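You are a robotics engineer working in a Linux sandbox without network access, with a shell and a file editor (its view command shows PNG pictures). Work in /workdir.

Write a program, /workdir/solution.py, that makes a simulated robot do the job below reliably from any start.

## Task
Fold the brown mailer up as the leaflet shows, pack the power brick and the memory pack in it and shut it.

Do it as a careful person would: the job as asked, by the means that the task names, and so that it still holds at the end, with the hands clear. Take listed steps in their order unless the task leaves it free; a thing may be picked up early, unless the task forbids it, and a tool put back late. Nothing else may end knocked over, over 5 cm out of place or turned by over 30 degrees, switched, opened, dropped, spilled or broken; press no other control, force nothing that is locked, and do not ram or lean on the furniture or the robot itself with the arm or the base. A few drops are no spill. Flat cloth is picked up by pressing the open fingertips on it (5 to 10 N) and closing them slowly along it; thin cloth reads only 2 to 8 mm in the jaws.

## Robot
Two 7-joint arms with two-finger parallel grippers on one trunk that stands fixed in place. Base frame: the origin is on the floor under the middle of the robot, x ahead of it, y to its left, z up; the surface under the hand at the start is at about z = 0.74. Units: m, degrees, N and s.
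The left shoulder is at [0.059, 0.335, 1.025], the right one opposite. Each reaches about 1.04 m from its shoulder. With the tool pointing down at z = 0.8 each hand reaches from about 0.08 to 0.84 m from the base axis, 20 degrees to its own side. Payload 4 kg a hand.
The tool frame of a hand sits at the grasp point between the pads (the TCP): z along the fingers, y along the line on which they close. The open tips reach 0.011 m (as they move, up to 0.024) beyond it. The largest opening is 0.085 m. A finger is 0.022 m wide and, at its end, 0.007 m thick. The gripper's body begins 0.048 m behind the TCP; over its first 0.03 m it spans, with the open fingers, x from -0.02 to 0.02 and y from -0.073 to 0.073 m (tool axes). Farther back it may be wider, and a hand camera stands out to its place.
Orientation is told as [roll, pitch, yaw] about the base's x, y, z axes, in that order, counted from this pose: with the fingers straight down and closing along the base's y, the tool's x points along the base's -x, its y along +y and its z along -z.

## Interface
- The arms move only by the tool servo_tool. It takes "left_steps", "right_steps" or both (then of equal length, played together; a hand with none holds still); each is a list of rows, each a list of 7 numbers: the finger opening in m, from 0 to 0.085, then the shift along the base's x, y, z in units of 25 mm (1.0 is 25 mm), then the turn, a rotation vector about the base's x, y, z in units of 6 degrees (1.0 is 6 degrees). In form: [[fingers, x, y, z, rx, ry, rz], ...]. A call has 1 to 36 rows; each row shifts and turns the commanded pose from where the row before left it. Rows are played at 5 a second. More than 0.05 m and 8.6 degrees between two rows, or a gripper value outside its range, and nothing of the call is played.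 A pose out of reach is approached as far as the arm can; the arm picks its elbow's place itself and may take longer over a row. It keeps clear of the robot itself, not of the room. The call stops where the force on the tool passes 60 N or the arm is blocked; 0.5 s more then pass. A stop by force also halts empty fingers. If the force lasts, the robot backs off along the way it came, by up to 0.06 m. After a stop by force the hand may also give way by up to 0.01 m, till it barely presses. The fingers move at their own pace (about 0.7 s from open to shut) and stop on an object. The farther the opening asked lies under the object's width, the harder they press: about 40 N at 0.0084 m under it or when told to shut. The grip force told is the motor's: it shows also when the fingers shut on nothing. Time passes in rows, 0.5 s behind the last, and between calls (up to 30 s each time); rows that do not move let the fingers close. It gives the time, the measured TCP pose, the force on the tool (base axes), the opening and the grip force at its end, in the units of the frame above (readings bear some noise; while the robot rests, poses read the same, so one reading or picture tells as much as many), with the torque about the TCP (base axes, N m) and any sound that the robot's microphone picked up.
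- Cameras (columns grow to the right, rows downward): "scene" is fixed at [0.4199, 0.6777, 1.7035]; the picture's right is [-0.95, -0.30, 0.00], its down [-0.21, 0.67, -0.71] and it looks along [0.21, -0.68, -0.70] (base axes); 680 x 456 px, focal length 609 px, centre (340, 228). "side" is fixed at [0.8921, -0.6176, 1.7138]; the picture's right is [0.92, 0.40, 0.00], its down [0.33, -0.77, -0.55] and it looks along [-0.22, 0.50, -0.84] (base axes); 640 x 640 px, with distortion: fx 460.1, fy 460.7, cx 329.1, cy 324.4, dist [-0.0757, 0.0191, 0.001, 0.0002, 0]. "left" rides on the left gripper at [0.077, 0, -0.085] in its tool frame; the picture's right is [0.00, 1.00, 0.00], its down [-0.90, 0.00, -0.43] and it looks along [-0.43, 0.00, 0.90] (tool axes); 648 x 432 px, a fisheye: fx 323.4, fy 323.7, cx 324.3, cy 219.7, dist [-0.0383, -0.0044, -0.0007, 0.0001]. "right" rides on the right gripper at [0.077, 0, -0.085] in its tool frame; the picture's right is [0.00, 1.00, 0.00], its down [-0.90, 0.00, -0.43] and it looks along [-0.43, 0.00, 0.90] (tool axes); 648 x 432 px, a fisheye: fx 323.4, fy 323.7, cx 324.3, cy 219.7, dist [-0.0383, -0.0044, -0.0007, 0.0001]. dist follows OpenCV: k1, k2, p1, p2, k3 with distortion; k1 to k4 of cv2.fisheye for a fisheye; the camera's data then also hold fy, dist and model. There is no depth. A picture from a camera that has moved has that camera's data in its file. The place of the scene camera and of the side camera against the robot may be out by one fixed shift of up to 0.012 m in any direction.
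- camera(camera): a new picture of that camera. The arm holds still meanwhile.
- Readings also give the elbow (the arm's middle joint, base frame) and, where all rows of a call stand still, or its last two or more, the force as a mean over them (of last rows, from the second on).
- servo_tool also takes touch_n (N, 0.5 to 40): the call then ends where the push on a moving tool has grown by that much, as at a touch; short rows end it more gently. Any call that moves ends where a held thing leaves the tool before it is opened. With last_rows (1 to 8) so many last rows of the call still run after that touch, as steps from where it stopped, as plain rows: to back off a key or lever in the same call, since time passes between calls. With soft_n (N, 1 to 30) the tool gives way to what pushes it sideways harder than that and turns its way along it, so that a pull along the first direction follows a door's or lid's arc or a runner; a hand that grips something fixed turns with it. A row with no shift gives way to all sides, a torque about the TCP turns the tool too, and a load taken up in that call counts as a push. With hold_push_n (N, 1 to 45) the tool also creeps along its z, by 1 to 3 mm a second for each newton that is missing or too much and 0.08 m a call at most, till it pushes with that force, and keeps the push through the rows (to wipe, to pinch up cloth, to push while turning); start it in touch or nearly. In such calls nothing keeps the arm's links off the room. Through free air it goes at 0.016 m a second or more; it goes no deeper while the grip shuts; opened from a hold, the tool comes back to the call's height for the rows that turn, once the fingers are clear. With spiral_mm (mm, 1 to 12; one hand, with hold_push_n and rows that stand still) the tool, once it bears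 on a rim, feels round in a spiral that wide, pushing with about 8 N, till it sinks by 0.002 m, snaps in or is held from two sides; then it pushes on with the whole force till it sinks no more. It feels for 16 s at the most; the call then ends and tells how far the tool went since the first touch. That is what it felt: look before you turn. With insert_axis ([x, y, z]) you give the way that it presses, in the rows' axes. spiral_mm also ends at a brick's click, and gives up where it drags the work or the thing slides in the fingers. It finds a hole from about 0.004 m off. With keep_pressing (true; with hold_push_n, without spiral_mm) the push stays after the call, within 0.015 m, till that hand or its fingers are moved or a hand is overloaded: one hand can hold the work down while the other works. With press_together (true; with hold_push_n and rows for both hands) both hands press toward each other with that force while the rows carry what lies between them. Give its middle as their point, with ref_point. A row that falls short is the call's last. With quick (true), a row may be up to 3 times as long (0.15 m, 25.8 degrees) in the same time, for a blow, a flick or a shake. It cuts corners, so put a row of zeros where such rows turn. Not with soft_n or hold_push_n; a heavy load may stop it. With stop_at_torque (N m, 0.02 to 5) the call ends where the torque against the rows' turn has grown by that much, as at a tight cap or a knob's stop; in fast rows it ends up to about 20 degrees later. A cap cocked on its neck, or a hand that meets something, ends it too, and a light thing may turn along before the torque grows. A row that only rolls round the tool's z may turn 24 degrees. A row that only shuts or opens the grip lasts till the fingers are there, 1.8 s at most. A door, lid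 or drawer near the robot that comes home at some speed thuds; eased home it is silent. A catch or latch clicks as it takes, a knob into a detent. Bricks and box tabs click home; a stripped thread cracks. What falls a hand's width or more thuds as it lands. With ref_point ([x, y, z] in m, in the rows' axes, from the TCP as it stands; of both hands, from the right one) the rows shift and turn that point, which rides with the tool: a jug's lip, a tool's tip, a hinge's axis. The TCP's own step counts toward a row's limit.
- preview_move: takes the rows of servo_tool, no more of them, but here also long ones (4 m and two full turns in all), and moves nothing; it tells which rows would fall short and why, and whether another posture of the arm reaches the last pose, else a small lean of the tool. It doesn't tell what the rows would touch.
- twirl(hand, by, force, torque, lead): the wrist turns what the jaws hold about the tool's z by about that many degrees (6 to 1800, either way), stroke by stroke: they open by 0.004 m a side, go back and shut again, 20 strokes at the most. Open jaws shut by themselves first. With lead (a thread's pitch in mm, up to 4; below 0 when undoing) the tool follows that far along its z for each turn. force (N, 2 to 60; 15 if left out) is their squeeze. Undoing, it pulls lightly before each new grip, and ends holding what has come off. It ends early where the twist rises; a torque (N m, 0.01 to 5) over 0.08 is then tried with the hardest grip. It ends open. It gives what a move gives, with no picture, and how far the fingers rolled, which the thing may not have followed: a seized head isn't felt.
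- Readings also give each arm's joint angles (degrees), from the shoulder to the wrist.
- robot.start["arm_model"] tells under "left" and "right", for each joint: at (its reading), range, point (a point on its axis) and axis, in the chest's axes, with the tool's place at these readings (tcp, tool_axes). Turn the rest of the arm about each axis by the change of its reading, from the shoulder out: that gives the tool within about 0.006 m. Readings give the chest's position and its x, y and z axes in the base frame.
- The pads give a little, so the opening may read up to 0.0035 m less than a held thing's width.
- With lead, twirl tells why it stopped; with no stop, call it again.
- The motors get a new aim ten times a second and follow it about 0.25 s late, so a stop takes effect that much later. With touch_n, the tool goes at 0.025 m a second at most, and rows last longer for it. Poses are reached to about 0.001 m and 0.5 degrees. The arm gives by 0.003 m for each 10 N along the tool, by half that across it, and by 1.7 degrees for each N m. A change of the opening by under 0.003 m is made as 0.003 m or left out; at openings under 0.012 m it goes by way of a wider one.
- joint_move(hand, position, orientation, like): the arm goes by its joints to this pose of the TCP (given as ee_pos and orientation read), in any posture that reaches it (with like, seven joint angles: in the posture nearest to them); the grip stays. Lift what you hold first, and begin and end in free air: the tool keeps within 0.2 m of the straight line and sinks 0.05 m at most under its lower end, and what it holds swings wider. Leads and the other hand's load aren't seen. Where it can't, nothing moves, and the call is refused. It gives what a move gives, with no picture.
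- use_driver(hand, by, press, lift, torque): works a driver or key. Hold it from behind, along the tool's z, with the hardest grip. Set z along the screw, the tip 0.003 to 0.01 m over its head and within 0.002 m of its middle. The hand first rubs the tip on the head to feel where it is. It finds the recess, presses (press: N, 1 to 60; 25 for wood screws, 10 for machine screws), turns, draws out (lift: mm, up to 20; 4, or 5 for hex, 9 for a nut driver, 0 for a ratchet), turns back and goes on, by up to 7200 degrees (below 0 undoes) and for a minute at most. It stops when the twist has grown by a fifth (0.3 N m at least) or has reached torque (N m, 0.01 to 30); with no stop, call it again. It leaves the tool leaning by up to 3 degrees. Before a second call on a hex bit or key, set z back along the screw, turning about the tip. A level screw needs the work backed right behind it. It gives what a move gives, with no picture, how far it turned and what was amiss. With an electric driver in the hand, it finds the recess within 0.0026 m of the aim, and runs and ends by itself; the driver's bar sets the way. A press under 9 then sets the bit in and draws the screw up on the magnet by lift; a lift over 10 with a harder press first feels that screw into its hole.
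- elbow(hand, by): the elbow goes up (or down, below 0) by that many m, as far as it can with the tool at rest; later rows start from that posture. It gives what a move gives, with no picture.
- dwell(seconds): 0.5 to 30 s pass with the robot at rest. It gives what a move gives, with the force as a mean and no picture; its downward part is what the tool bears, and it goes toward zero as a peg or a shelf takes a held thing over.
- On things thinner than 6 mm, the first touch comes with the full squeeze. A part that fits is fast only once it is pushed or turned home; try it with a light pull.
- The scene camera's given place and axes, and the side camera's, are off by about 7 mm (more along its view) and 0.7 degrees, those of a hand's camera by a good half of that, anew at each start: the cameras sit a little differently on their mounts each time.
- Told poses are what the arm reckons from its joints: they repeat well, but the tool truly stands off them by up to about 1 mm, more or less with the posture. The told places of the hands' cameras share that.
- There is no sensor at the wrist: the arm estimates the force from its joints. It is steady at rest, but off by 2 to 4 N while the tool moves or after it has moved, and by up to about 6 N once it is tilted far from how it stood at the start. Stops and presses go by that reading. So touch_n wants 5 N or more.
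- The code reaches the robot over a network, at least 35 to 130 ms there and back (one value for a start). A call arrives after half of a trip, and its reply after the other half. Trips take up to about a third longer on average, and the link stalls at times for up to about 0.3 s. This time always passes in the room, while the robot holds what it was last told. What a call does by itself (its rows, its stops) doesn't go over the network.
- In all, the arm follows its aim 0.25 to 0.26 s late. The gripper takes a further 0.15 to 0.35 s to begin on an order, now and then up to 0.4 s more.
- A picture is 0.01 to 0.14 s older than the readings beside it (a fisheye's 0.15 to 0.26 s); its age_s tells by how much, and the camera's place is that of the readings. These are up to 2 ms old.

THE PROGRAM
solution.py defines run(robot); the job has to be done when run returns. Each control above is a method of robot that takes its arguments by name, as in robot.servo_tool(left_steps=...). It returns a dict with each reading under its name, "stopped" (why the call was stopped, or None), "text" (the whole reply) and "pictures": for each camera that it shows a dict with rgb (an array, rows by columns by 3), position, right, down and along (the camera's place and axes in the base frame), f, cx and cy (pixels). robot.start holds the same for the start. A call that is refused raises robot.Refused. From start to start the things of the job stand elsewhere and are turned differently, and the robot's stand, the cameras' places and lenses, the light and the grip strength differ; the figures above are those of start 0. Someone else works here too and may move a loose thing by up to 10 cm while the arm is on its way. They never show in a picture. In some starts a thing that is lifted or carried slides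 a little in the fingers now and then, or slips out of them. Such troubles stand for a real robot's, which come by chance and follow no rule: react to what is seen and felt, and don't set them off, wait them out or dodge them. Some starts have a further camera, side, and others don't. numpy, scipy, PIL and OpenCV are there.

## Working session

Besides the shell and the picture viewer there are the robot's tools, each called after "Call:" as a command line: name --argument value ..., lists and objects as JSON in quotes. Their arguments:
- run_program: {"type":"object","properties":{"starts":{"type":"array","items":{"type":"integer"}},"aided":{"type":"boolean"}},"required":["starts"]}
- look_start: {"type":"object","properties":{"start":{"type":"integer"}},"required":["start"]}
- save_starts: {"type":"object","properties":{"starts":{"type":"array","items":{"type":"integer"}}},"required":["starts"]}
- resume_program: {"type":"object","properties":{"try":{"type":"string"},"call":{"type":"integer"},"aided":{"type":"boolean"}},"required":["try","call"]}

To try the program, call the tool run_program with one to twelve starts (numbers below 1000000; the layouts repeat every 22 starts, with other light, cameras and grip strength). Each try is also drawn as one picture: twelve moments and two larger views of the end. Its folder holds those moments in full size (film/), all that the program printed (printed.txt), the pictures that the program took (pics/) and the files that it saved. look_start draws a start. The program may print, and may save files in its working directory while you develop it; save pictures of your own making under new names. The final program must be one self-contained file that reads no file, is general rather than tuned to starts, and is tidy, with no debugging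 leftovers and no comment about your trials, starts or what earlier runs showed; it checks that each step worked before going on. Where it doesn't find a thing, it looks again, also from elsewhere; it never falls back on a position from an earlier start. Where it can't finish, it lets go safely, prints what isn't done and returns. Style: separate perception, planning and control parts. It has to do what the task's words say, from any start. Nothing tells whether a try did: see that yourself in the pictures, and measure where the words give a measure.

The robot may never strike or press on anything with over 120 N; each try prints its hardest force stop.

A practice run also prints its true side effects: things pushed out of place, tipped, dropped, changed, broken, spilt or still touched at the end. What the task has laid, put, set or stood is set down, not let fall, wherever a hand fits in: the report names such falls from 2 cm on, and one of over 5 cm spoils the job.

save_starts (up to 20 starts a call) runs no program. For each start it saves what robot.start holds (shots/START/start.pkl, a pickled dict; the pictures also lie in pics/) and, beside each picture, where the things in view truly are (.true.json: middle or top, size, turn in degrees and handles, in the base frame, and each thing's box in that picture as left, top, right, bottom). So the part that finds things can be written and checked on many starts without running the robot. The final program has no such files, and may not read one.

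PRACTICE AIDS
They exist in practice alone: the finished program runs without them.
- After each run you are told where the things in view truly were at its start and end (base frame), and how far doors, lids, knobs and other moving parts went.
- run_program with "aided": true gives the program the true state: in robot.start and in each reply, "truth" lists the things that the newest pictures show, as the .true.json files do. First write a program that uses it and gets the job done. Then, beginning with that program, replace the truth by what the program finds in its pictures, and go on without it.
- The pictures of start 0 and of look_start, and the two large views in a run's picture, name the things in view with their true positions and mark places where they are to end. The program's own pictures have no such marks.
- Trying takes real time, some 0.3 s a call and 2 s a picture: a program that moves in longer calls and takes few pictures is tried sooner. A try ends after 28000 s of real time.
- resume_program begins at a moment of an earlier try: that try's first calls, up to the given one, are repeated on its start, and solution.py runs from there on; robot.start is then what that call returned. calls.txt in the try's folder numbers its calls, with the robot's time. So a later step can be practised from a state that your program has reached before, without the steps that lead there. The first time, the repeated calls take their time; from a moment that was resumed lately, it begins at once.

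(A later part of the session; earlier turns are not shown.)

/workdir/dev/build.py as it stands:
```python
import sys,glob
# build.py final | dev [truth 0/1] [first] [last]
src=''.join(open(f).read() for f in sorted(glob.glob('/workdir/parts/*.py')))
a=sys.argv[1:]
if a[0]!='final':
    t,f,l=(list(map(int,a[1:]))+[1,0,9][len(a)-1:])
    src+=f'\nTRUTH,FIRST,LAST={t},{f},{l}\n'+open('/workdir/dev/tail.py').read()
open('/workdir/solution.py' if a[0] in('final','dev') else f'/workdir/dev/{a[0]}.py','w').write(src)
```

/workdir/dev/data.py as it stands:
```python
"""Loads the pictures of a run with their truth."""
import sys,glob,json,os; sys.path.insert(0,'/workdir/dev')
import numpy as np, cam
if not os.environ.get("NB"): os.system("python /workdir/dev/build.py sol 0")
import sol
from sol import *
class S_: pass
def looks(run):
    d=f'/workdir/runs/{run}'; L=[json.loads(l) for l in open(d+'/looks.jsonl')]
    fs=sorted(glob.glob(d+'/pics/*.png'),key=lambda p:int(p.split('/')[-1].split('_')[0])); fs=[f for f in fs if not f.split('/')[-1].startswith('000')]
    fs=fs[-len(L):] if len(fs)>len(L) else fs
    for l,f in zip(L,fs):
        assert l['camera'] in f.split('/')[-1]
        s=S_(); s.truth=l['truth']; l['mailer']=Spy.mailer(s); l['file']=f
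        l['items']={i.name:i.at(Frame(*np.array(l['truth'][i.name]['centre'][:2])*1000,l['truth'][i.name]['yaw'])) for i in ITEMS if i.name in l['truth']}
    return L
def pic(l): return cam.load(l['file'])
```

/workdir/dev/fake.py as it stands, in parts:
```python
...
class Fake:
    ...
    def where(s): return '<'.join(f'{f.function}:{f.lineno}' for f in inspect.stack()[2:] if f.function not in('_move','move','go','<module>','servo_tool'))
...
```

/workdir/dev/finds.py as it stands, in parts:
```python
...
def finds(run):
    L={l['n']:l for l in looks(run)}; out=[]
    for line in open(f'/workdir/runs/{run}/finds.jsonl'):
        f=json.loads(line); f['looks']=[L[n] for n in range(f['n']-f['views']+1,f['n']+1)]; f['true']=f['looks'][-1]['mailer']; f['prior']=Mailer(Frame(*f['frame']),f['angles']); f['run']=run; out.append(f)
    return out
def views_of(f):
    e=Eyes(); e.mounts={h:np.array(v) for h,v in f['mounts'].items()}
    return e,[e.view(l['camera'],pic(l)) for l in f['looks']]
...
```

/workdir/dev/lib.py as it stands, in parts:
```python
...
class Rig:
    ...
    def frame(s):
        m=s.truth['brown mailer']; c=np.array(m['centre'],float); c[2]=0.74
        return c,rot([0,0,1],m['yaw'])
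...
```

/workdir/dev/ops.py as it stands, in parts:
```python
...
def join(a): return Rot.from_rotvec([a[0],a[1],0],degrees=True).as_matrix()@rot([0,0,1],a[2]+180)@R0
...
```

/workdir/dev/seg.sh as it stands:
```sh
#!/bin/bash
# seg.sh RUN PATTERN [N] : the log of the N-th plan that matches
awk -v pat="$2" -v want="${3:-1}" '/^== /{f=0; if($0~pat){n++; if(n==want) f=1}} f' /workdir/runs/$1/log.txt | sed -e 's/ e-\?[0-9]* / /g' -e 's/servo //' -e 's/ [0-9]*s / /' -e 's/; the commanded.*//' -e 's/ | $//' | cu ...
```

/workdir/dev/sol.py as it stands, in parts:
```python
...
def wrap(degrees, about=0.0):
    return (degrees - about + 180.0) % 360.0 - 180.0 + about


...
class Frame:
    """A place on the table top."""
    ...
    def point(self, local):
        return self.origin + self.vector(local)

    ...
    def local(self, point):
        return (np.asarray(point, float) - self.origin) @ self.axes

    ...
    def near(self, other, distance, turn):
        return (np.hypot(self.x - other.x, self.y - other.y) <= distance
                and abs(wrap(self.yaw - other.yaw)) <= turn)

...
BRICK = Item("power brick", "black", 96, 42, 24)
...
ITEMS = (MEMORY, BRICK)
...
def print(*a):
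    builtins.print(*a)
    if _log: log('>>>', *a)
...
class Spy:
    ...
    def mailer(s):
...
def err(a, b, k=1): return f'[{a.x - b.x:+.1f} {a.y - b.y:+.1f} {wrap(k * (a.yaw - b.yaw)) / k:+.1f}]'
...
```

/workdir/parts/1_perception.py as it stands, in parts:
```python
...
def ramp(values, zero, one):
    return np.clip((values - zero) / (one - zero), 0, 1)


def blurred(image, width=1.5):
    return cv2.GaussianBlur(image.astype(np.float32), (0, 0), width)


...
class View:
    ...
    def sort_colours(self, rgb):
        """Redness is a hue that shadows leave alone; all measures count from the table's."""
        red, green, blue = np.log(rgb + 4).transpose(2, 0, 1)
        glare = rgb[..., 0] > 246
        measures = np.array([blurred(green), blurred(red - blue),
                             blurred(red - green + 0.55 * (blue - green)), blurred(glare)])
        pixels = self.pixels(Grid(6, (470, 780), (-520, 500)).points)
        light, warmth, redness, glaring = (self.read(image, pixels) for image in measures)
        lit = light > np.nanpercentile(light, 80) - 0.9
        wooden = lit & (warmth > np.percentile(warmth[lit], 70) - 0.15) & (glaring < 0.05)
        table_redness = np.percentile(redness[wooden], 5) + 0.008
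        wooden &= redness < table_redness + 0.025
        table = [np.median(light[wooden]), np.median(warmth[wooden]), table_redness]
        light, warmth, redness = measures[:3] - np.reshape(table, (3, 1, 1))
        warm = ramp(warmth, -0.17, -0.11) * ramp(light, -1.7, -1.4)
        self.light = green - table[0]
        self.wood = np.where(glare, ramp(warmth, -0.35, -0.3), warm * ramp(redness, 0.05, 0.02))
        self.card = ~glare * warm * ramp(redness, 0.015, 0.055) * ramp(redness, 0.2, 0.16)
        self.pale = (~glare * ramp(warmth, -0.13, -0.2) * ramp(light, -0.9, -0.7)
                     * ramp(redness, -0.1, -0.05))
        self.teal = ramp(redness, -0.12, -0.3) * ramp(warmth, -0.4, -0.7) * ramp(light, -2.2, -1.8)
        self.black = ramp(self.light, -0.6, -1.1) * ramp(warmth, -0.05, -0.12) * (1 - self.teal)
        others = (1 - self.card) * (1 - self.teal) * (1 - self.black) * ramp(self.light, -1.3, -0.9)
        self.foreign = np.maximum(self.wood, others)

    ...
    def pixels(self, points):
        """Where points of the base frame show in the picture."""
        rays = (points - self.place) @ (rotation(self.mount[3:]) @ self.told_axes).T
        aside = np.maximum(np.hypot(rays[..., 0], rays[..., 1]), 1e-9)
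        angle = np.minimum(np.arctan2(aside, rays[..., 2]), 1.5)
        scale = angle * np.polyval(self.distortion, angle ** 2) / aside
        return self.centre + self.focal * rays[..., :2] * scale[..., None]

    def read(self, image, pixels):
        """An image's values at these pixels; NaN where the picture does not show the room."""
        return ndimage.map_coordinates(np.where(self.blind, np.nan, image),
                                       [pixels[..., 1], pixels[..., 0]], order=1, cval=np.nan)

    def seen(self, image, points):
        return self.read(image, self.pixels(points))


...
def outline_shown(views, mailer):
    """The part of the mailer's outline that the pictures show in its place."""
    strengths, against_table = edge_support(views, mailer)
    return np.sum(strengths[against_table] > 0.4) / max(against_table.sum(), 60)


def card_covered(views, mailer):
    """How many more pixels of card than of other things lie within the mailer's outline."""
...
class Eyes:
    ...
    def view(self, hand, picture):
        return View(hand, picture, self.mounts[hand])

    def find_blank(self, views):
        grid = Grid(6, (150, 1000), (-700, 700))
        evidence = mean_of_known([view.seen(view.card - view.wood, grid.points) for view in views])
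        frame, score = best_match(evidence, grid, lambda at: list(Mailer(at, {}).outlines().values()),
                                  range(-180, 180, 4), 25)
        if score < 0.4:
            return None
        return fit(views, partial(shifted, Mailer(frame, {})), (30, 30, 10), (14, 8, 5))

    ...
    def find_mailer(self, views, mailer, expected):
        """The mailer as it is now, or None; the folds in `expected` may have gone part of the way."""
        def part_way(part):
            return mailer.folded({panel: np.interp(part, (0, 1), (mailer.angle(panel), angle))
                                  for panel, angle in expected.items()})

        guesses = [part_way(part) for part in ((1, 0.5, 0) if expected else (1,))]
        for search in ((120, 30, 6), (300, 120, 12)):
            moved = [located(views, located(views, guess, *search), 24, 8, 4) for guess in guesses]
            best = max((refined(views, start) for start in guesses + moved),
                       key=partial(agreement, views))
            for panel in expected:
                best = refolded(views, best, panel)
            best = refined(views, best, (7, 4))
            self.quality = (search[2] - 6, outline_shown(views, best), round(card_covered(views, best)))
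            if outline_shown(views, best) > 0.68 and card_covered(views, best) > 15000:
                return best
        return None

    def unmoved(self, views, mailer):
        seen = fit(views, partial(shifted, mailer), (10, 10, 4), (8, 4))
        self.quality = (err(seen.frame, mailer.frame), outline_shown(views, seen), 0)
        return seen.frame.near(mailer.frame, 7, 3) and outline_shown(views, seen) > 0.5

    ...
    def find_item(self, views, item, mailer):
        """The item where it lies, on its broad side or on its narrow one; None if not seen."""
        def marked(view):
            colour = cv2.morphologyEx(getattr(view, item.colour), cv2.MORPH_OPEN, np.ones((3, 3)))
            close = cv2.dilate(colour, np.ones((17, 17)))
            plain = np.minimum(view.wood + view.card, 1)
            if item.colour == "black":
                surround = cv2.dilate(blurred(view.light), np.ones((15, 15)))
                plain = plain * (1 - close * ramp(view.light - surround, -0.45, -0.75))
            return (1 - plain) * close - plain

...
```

```bash
cd /workdir && bash dev/seg.sh 052_start9 plan_packing 2 | cut -c1-200 | head -14; bash dev/seg.sh 054_start6 plan_packing 2 | cut -c1-200 | head -14;  bash dev/seg.sh 054_start6 plan_parking 2 | cut -c1-200 | head -9; bash dev/seg.sh 054_start6 plan_parking 3 | cut -c1-200 | head -9; bash dev/seg.sh 054_start4 plan_parking 1 | cut -c1-200 | head -9;  bash dev/seg.sh 052_start0 plan_parking 1 | cut -c1-200 | head -9; bash dev/seg.sh 052_start9 plan_parking 1 | cut -c1-200 | head -13; grep -n "def boxes" -A16 dev/model.py
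```

```text
== plan_packing {'x': -16, 'heading': 180, 'lean': 18} {'left': (None, 96), 'right': (None, 100)}
[310] L24(-298,147,128) f[-1,-2,0] g81
  item power brick [0.695, 0.343, 0.752] 45.0  ERR [-1.0 -0.5 +0.0] [0.81 0.51] 
[312] L5(-297,147,17) f[1,-2,-1] g81
[313] L5(-299,148,7) f[1,-3,0] g42
[314] L5(-300,148,118) f[1,-2,-2] g42
[315] L1(-299,148,117) f[1,-2,-2] g42
[316] L18(-94,-35,109) f[1,0,0] g34 | (552.4,40.7,-88.7)
   ! heard: thud
   ! stopped in row 13 (left hand): the held thing left the tool
>>> Trying again: the left hand does not hold what it should
[317] L4(-94,-35,109) f[1,-1,0] g34
[318] L5(-94,-63,195) f[1,-4,-1] g34
[319] L30(-232,-44,269) f[2,-2,0] g0 | (552.0,40.7,-89.0)
== plan_packing {'x': -16, 'heading': 180, 'lean': 18} {'left': (None, 84), 'right': (None, 91)}
[402] L24(-268,150,127) f[-1,1,-1] g80
  item power brick [0.695, 0.342, 0.752] 45.0  ERR [-2.5 -1.0 +0.0] [0.81 0.51] 
[404] L5(-267,149,17) f[-1,0,0] g80 | (552.4,68.0,-88.1)
[405] L5(-270,152,8) f[0,0,-1] g42
[406] L5(-270,152,102) f[-1,1,-3] g33 | (552.4,67.9,-88.0)
   ! stopped in row 5 (left hand): the held thing left the tool
>>> Trying again: the left hand does not hold what it should
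[407] L4(-270,152,103) f[-1,0,-3] g33
[408] L5(-252,131,187) f[0,0,-2] g33 | (552.3,68.0,-88.0)
[409] L22(-235,-40,269) f[-1,0,-2] g0
[410] R4(226,-57,270) f[-2,0,1] g0
  look (552.3,68.0,-88.0) front=90 back=89 LFE=90 LBE=90 LO=90 LT=93 LI=86 RFE=90 RBE=90 RO=90 RT=90 RI=89
  item power brick [0.694, 0.341, 0.752] 45.0  ERR [+1.5 -3.5 +4.0] [0.8 0.5] 
== plan_parking {'place': (714, 332, -135), 'heading': 0, 'lean': 0, 'flip': 0} {'left': (None, 96), 'right': (None, 95)}
[42] L11(-341,41,124) f[-1,0,-1] g81 | (482.7,44.7,-122.0)
  item power brick [0.698, 0.312, 0.752] 180.0  ERR [-0.5 -3.0 -2.0] [0.77 0.44] 
[44] L5(-341,41,14) f[0,0,0] g81
[45] L5(-341,41,5) f[0,-1,-1] g42
[46] L2(-340,41,44) f[-1,1,-3] g42
[47] L20(-346,42,44) f[0,0,-1] g33
   ! stopped in row 5 (left hand): the held thing left the tool
>>> Trying again: the left hand does not hold what it should
== plan_parking {'place': (714, 332, -135), 'heading': 0, 'lean': 0, 'flip': 0} {'left': (None, 97), 'right': (None, 95)}
[54] L11(-342,41,124) f[0,0,-3] g80 | (482.7,44.7,-122.0)
  item power brick [0.699, 0.312, 0.752] 176.0  ERR [+0.0 -3.0 -2.0] [0.77 0.44] 
[56] L5(-341,42,15) f[0,1,0] g80
[57] L5(-341,42,4) f[-1,1,0] g34
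>>> Trying again: the left hand does not hold what it should
[58] L4(-341,42,4) f[0,1,0] g34
[59] L5(-340,42,94) f[0,0,-2] g34
[60] L11(-197,-112,270) f[-1,-1,-1] g0 | (482.8,44.6,-121.9)
== plan_parking {'place': (693, -287, 139), 'heading': 0, 'lean': 0, 'flip': 0} {'left': (None, 99), 'right': (None, 91)}
[28] R15(-27,494,123) f[-1,-1,-1] g80 | (569.1,202.0,179.0)
  item memory pack [0.586, -0.292, 0.749] 71.0  ERR [-2.0 -1.0 +0.0] [0.83 0.43] 
[30] R5(-29,494,16) f[-1,1,6] g82
[31] R5(-30,492,15) f[3,-2,22] g45
>>> Trying again: the right hand does not hold what it should
[32] R4(-30,492,17) f[0,0,0] g57
[33] R5(-27,491,106) f[0,-1,0] g57
[34] L4(52,-107,270) f[1,0,1] g0
== plan_parking {'place': (823, 358, -133), 'heading': 180, 'lean': 18, 'flip': 0} {'left': (None, 61), 'right': (None, 100)}
[28] L27(-310,184,127) f[1,1,0] g80 | (594.3,-114.6,-87.5)
  item power brick [0.768, 0.203, 0.752] 158.0  ERR [-1.0 +2.5 +0.0] [0.82 0.53] 
[30] L5(-312,189,26) f[1,0,9] g82 | (594.4,-114.6,-87.5)
[31] L5(-309,190,13) f[2,-1,2] g36
   ! stopped in row 2 (left hand): the held thing left the tool
[32] L5(-311,189,10) f[1,0,5] g36
>>> Trying again: the left hand does not hold what it should
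[33] L4(-311,189,12) f[3,-2,3] g51
== plan_parking {'place': (695, -268, 141), 'heading': 0, 'lean': 0, 'flip': 0} {'left': (None, 100), 'right': (None, 100)}
[28] R10(300,114,122) f[1,2,-2] g80
  item memory pack [0.629, -0.267, 0.749] 5.0  ERR [+0.0 -1.0 +1.0] [0.84 0.43] 
[30] R5(300,114,13) f[-1,1,1] g80 | (446.1,-3.9,-76.0)
[31] R5(300,114,5) f[-1,2,0] g51
[32] R2(300,114,44) f[-1,0,-1] g51 | (446.1,-4.0,-76.0)
[33] R20(315,177,45) f[0,0,1] g51 | (446.0,-4.0,-76.0)
[34] R2(315,178,14) f[-2,2,0] g51 | (446.1,-4.0,-76.0)
[35] R3(316,177,5) f[-1,1,0] g51
[36] R5(316,177,11) f[0,1,1] g77
[37] R6(315,177,142) f[-1,2,0] g77 | (446.0,-4.0,-76.0)
[38] L4(-216,85,270) f[0,-4,0] g0
[39] R23(230,-25,270) f[-2,1,-1] g0 | (446.1,-4.0,-76.0)
38:def boxes(g):
39-    t=tip(g/1000)*1000; h=g/2; B={}
40-    k=63+11*g/85; zk=-64+24*g/85
41-    for s in (1,-1):
42-        Y=lambda a,b:(min(s*a,s*b),max(s*a,s*b))
43-        B[f'pad{s}']=((-11,11),Y(h,h+7),(t-37,t))
44-        B[f'dist{s}']=((-13.5,13.5),Y(h,h+15),(t-44,t-28))
45-        B[f'dist2{s}']=((-13.5,13.5),Y(h,h+32),(t-57,t-44))
46-        B[f'link{s}']=((-20,20),Y(h*0.5,(h+32+k)/2),(zk,t-50 if t-50>zk else zk+1))
47-        B[f'knuck{s}']=((-20,20),Y(0,k),(-80,zk+8))
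48-    B['palm']=((-20,20),(-30,30),(-90,-48))
49-    B['base']=((-37.5,37.5),(-30,30),(-150,-80));B['base2']=((-22,22),(-42,42),(-150,-80))
50-    B['wrist']=((-45,45),(-25,25),(-300,-130));B['wrist2']=((-25,25),(-45,45),(-300,-130));B['wrist3']=((-36,36),(-36,36),(-300,-130))
51-    B['cam']=((62,100),(-21,21),(-112,-80)); B['vis']=((40,78),(-46,46),(-175,-145)); B['bbox']=((-57,-37),(-20,20),(-140,-88))
52-    return {n:np.array(b,float) for n,b in B.items()}
53-def sdf(b,P):
54-    q=np.abs(P-b.mean(1))-(b[:,1]-b[:,0])/2
```

```bash
cd /workdir && cat > /tmp/t.py <<'EOF'
import sys; sys.path.insert(0,'/workdir/dev')
from finds import *
rows=[]
for run in ('054_start10','054_start4','052_start3','054_start6','054_start0','052_start1'):
    F=[f for f in finds(run) if f['views']==2]; i=[k for k,f in enumerate(F) if 'right wing' in f['expected']][0]-1; f=F[i]; e,V=views_of(f); row=[]
    for l,v in zip(f['looks'],V):
        c=np.int32(v.pixels(f['true'].frame.point([0,0,30]))); sl=np.s_[c[1]-70:c[1]+70,c[0]-80:c[0]+80]
        rgb=pic(l)['rgb'][sl][...,::-1]; g=np.uint8(255*(rgb/255.)**0.55)
        row+=[g,np.uint8(255*np.dstack([v.black[sl],v.teal[sl],v.card[sl]]))]
        b=l['items']['power brick']; P=v.pixels(b.frame.point([(30,12,27),(-30,-12,27),(30,-12,27),(0,40,3),(0,-40,3)])); im=cv2.blur(pic(l)['rgb'],(3,3))
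        print(run,[im[int(y),int(x)].tolist() for x,y in P])
    rows.append(np.hstack(row)); s=e.find_item(V,BRICK,f['true']); print(e.score, s and err(s.frame,b.frame,2))
a=np.hstack([np.vstack(rows[:3]),np.vstack(rows[3:])])
cv2.imwrite('/workdir/view/a.png',cv2.resize(a,None,fx=1.5,fy=1.5,interpolation=cv2.INTER_CUBIC))
EOF
python /tmp/t.py
```

```text
054_start10 [[34, 35, 35], [26, 25, 24], [37, 36, 37], [83, 74, 65], [105, 92, 78]]
054_start10 [[50, 53, 55], [41, 41, 42], [54, 56, 59], [67, 113, 129], [112, 100, 84]]
[np.float32(0.42695716), np.float32(0.28961754)] [-3.5 +1.0 -3.0]
054_start4 [[23, 23, 21], [30, 30, 28], [23, 22, 21], [85, 73, 59], [58, 52, 44]]
054_start4 [[31, 38, 40], [41, 50, 55], [30, 36, 38], [65, 66, 60], [75, 126, 146]]
[np.float32(0.45423454), np.float32(0.26514915)] [+0.0 +0.5 +1.0]
052_start3 [[35, 33, 29], [27, 25, 21], [32, 30, 25], [58, 51, 40], [87, 74, 56]]
052_start3 [[43, 41, 39], [29, 27, 25], [42, 41, 38], [48, 91, 98], [91, 75, 57]]
[np.float32(0.45026955), np.float32(0.29050058)] [-1.5 -1.5 -1.0]
054_start6 [[30, 27, 25], [31, 29, 28], [28, 26, 24], [96, 80, 62], [75, 65, 55]]
054_start6 [[33, 32, 31], [44, 45, 45], [33, 32, 32], [97, 84, 65], [68, 102, 109]]
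[np.float32(0.4260585), np.float32(0.24697374)] [-2.5 -2.5 +2.0]
054_start0 [[38, 37, 33], [27, 25, 21], [36, 35, 29], [84, 72, 56], [94, 81, 61]]
054_start0 [[51, 50, 49], [30, 29, 26], [52, 53, 49], [71, 110, 123], [93, 78, 60]]
[np.float32(0.46785158), np.float32(0.31051558)] [-23.5 +1.5 +1.0]
052_start1 [[27, 25, 21], [33, 31, 27], [26, 24, 21], [104, 88, 69], [65, 58, 48]]
052_start1 [[34, 32, 29], [47, 46, 44], [35, 32, 29], [105, 91, 72], [103, 135, 140]]
[np.float32(0.4481636), np.float32(0.24156334)] [-2.0 -0.5 +0.0]
```

View /workdir/view/a.png

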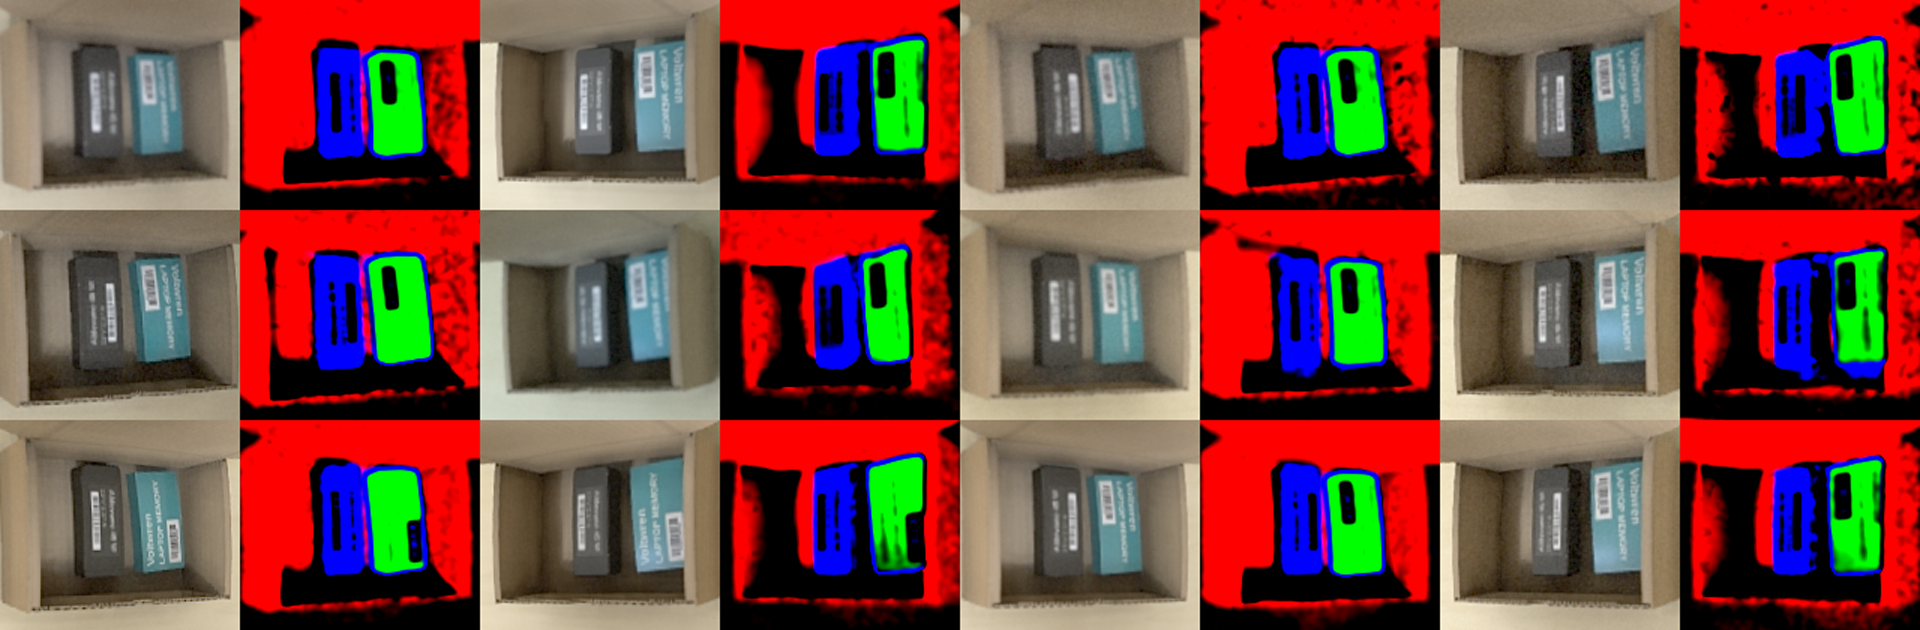

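```bash
cd /workdir && python - <<'EOF'
p='parts/1_perception.py'; s=open(p).read()
s=s.replace('''        self.black = ramp(self.light, -0.6, -1.1) * ramp(warmth, -0.05, -0.12) * (1 - self.teal)
''','''        self.cool = ramp(warmth, -0.05, -0.12)
        self.black = ramp(self.light, -0.6, -1.1) * self.cool * (1 - self.teal)
''')
s=s.replace('''            plain = np.minimum(view.wood + view.card, 1)
            if item.colour == "black":
                surround = cv2.dilate(blurred(view.light), np.ones((15, 15)))
                plain = plain * (1 - close * ramp(view.light - surround, -0.45, -0.75))
''','''            plain = np.clip(view.wood + view.card, 1 - view.cool, 1)
            if item.colour == "black":
                table = cv2.dilate(np.where(view.wood > 0.5, blurred(view.light), -9), np.ones((15, 15)))
                plain = plain * (1 - close * ramp(view.light - table, -0.45, -0.75))
                plain = np.maximum(plain, cv2.dilate(view.teal, np.ones((5, 5))))
''')
s=s.replace("        if score < 0.4:\n            return None\n        yaw","        if score < 0.42:\n            return None\n        yaw")
s=s.replace("self.quality = (err(seen.frame, mailer.frame), outline_shown(views, seen), 0)","self.quality = (0, outline_shown(views, seen), 0)")
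s=s.replace("card_covered(views, best) > 15000","card_covered(views, best) > 10000")
open(p,'w').write(s)
EOF
cat > dev/t_item.py <<'EOF'
import sys; sys.path.insert(0,'/workdir/dev')
from finds import *
for run in sys.argv[1:]:
    F=[f for f in finds(run) if f['views']==2]; out=[]; sc={}
    last=[k for k,f in enumerate(F) if 'right wing' in f['expected']]; last=last[0]+2 if last else len(F)
    for i,f in enumerate(F[:last]):
        e,V=views_of(f)
        for it in ITEMS:
            b=f['looks'][-1]['items'].get(it.name); s=e.find_item(V,it,f['true']); inbox=np.abs(f['true'].frame.local(b.frame.origin)[:2]).max()<90
            if s is None: out.append(f'{i}{it.name[0]}:none{max(e.score):.2f}'); continue
            sc.setdefault((it.name[0],inbox),[]).append(max(e.score))
            if not s.frame.near(Frame(b.frame.x,b.frame.y,s.frame.yaw),5,1) or abs(wrap(2*(s.frame.yaw-b.frame.yaw)))>10 or s.width<30: out.append(f'{i}{it.name[0]}:{err(s.frame,b.frame,2)}{max(e.score):.2f}'+'n'*(s.width<30))
    print(run,{k[0]+'B'*int(k[1]):f'{min(v):.2f}-{max(v):.2f}' for k,v in sc.items()},' '.join(out))
EOF
python dev/build.py sol 0; export NB=1 OMP_NUM_THREADS=1; python dev/t_item.py 054_start10 052_start3 054_start0 052_start1 > /tmp/a.txt 2>&1 & python dev/t_item.py 054_start6 054_start4 052_start9 > /tmp/b.txt 2>&1; wait; cat /tmp/a.txt /tmp/b.txt
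```

```text
054_start10 {'p': '0.74-0.78', 'm': '0.52-0.82', 'mB': '0.57-0.74', 'pB': '0.61-0.67'} 0m:none0.30 2m:[-5.5 -1.5 +4.0]0.59 7m:none0.36 8m:[-5.5 -1.5 +4.0]0.63 15m:[-7.0 -1.5 +4.0]0.53 16m:[-7.0 -3.0 +2.0]0.52
052_start3 {'m': '0.82-0.84', 'p': '0.76-0.83', 'mB': '0.58-0.76', 'pB': '0.58-0.65'} 17p:[-3.0 -1.5 +3.0]0.65n 18p:[-5.0 -1.5 +0.0]0.61n 19p:[-6.0 -1.5 +1.0]0.58n
054_start0 {'m': '0.81-0.82', 'p': '0.56-0.70', 'mB': '0.57-0.72', 'pB': '0.56-0.61'} 11p:none0.39 12p:none0.37 13p:none0.37 14p:none0.36 15p:none0.34 16p:[-4.0 +1.5 -1.0]0.61n 18m:[-4.0 -4.0 -3.0]0.57
052_start1 {'m': '0.63-0.82', 'p': '0.77-0.82', 'mB': '0.60-0.75', 'pB': '0.59-0.67'} 1m:[-6.5 -1.0 -3.0]0.63 2m:[-6.5 -1.0 -3.0]0.69 5m:[-6.5 -1.0 -3.0]0.66 6m:[-6.5 -1.0 -3.0]0.64 13m:[-5.0 -1.0 -3.0]0.72 14m:[-6.5 -1.0 -3.0]0.69 18p:[-3.5 +0.0 +0.0]0.67n 20p:[-0.5 -1.0 +6.0]0.59
054_start6 {'m': '0.78-0.82', 'p': '0.78-0.81', 'mB': '0.53-0.75', 'pB': '0.61-0.71'} 0p:[-2.5 -4.5 -2.0]0.78 1p:[-2.0 -5.0 -2.0]0.80 24m:[-1.0 -6.0 -1.0]0.58 25m:[-2.5 -6.0 -3.0]0.53 26m:[-2.5 -4.5 -1.0]0.58
054_start4 {'m': '0.78-0.81', 'p': '0.70-0.77', 'mB': '0.62-0.73', 'pB': '0.61-0.70'} 
052_start9 {'m': '0.79-0.83', 'p': '0.77-0.81', 'mB': '0.64-0.74', 'pB': '0.49-0.50'} 22p:[+0.0 -3.5 -10.0]0.49 23m:[-1.5 -2.0 -7.0]0.64 23p:[-2.5 +1.0 +3.0]0.50n
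```

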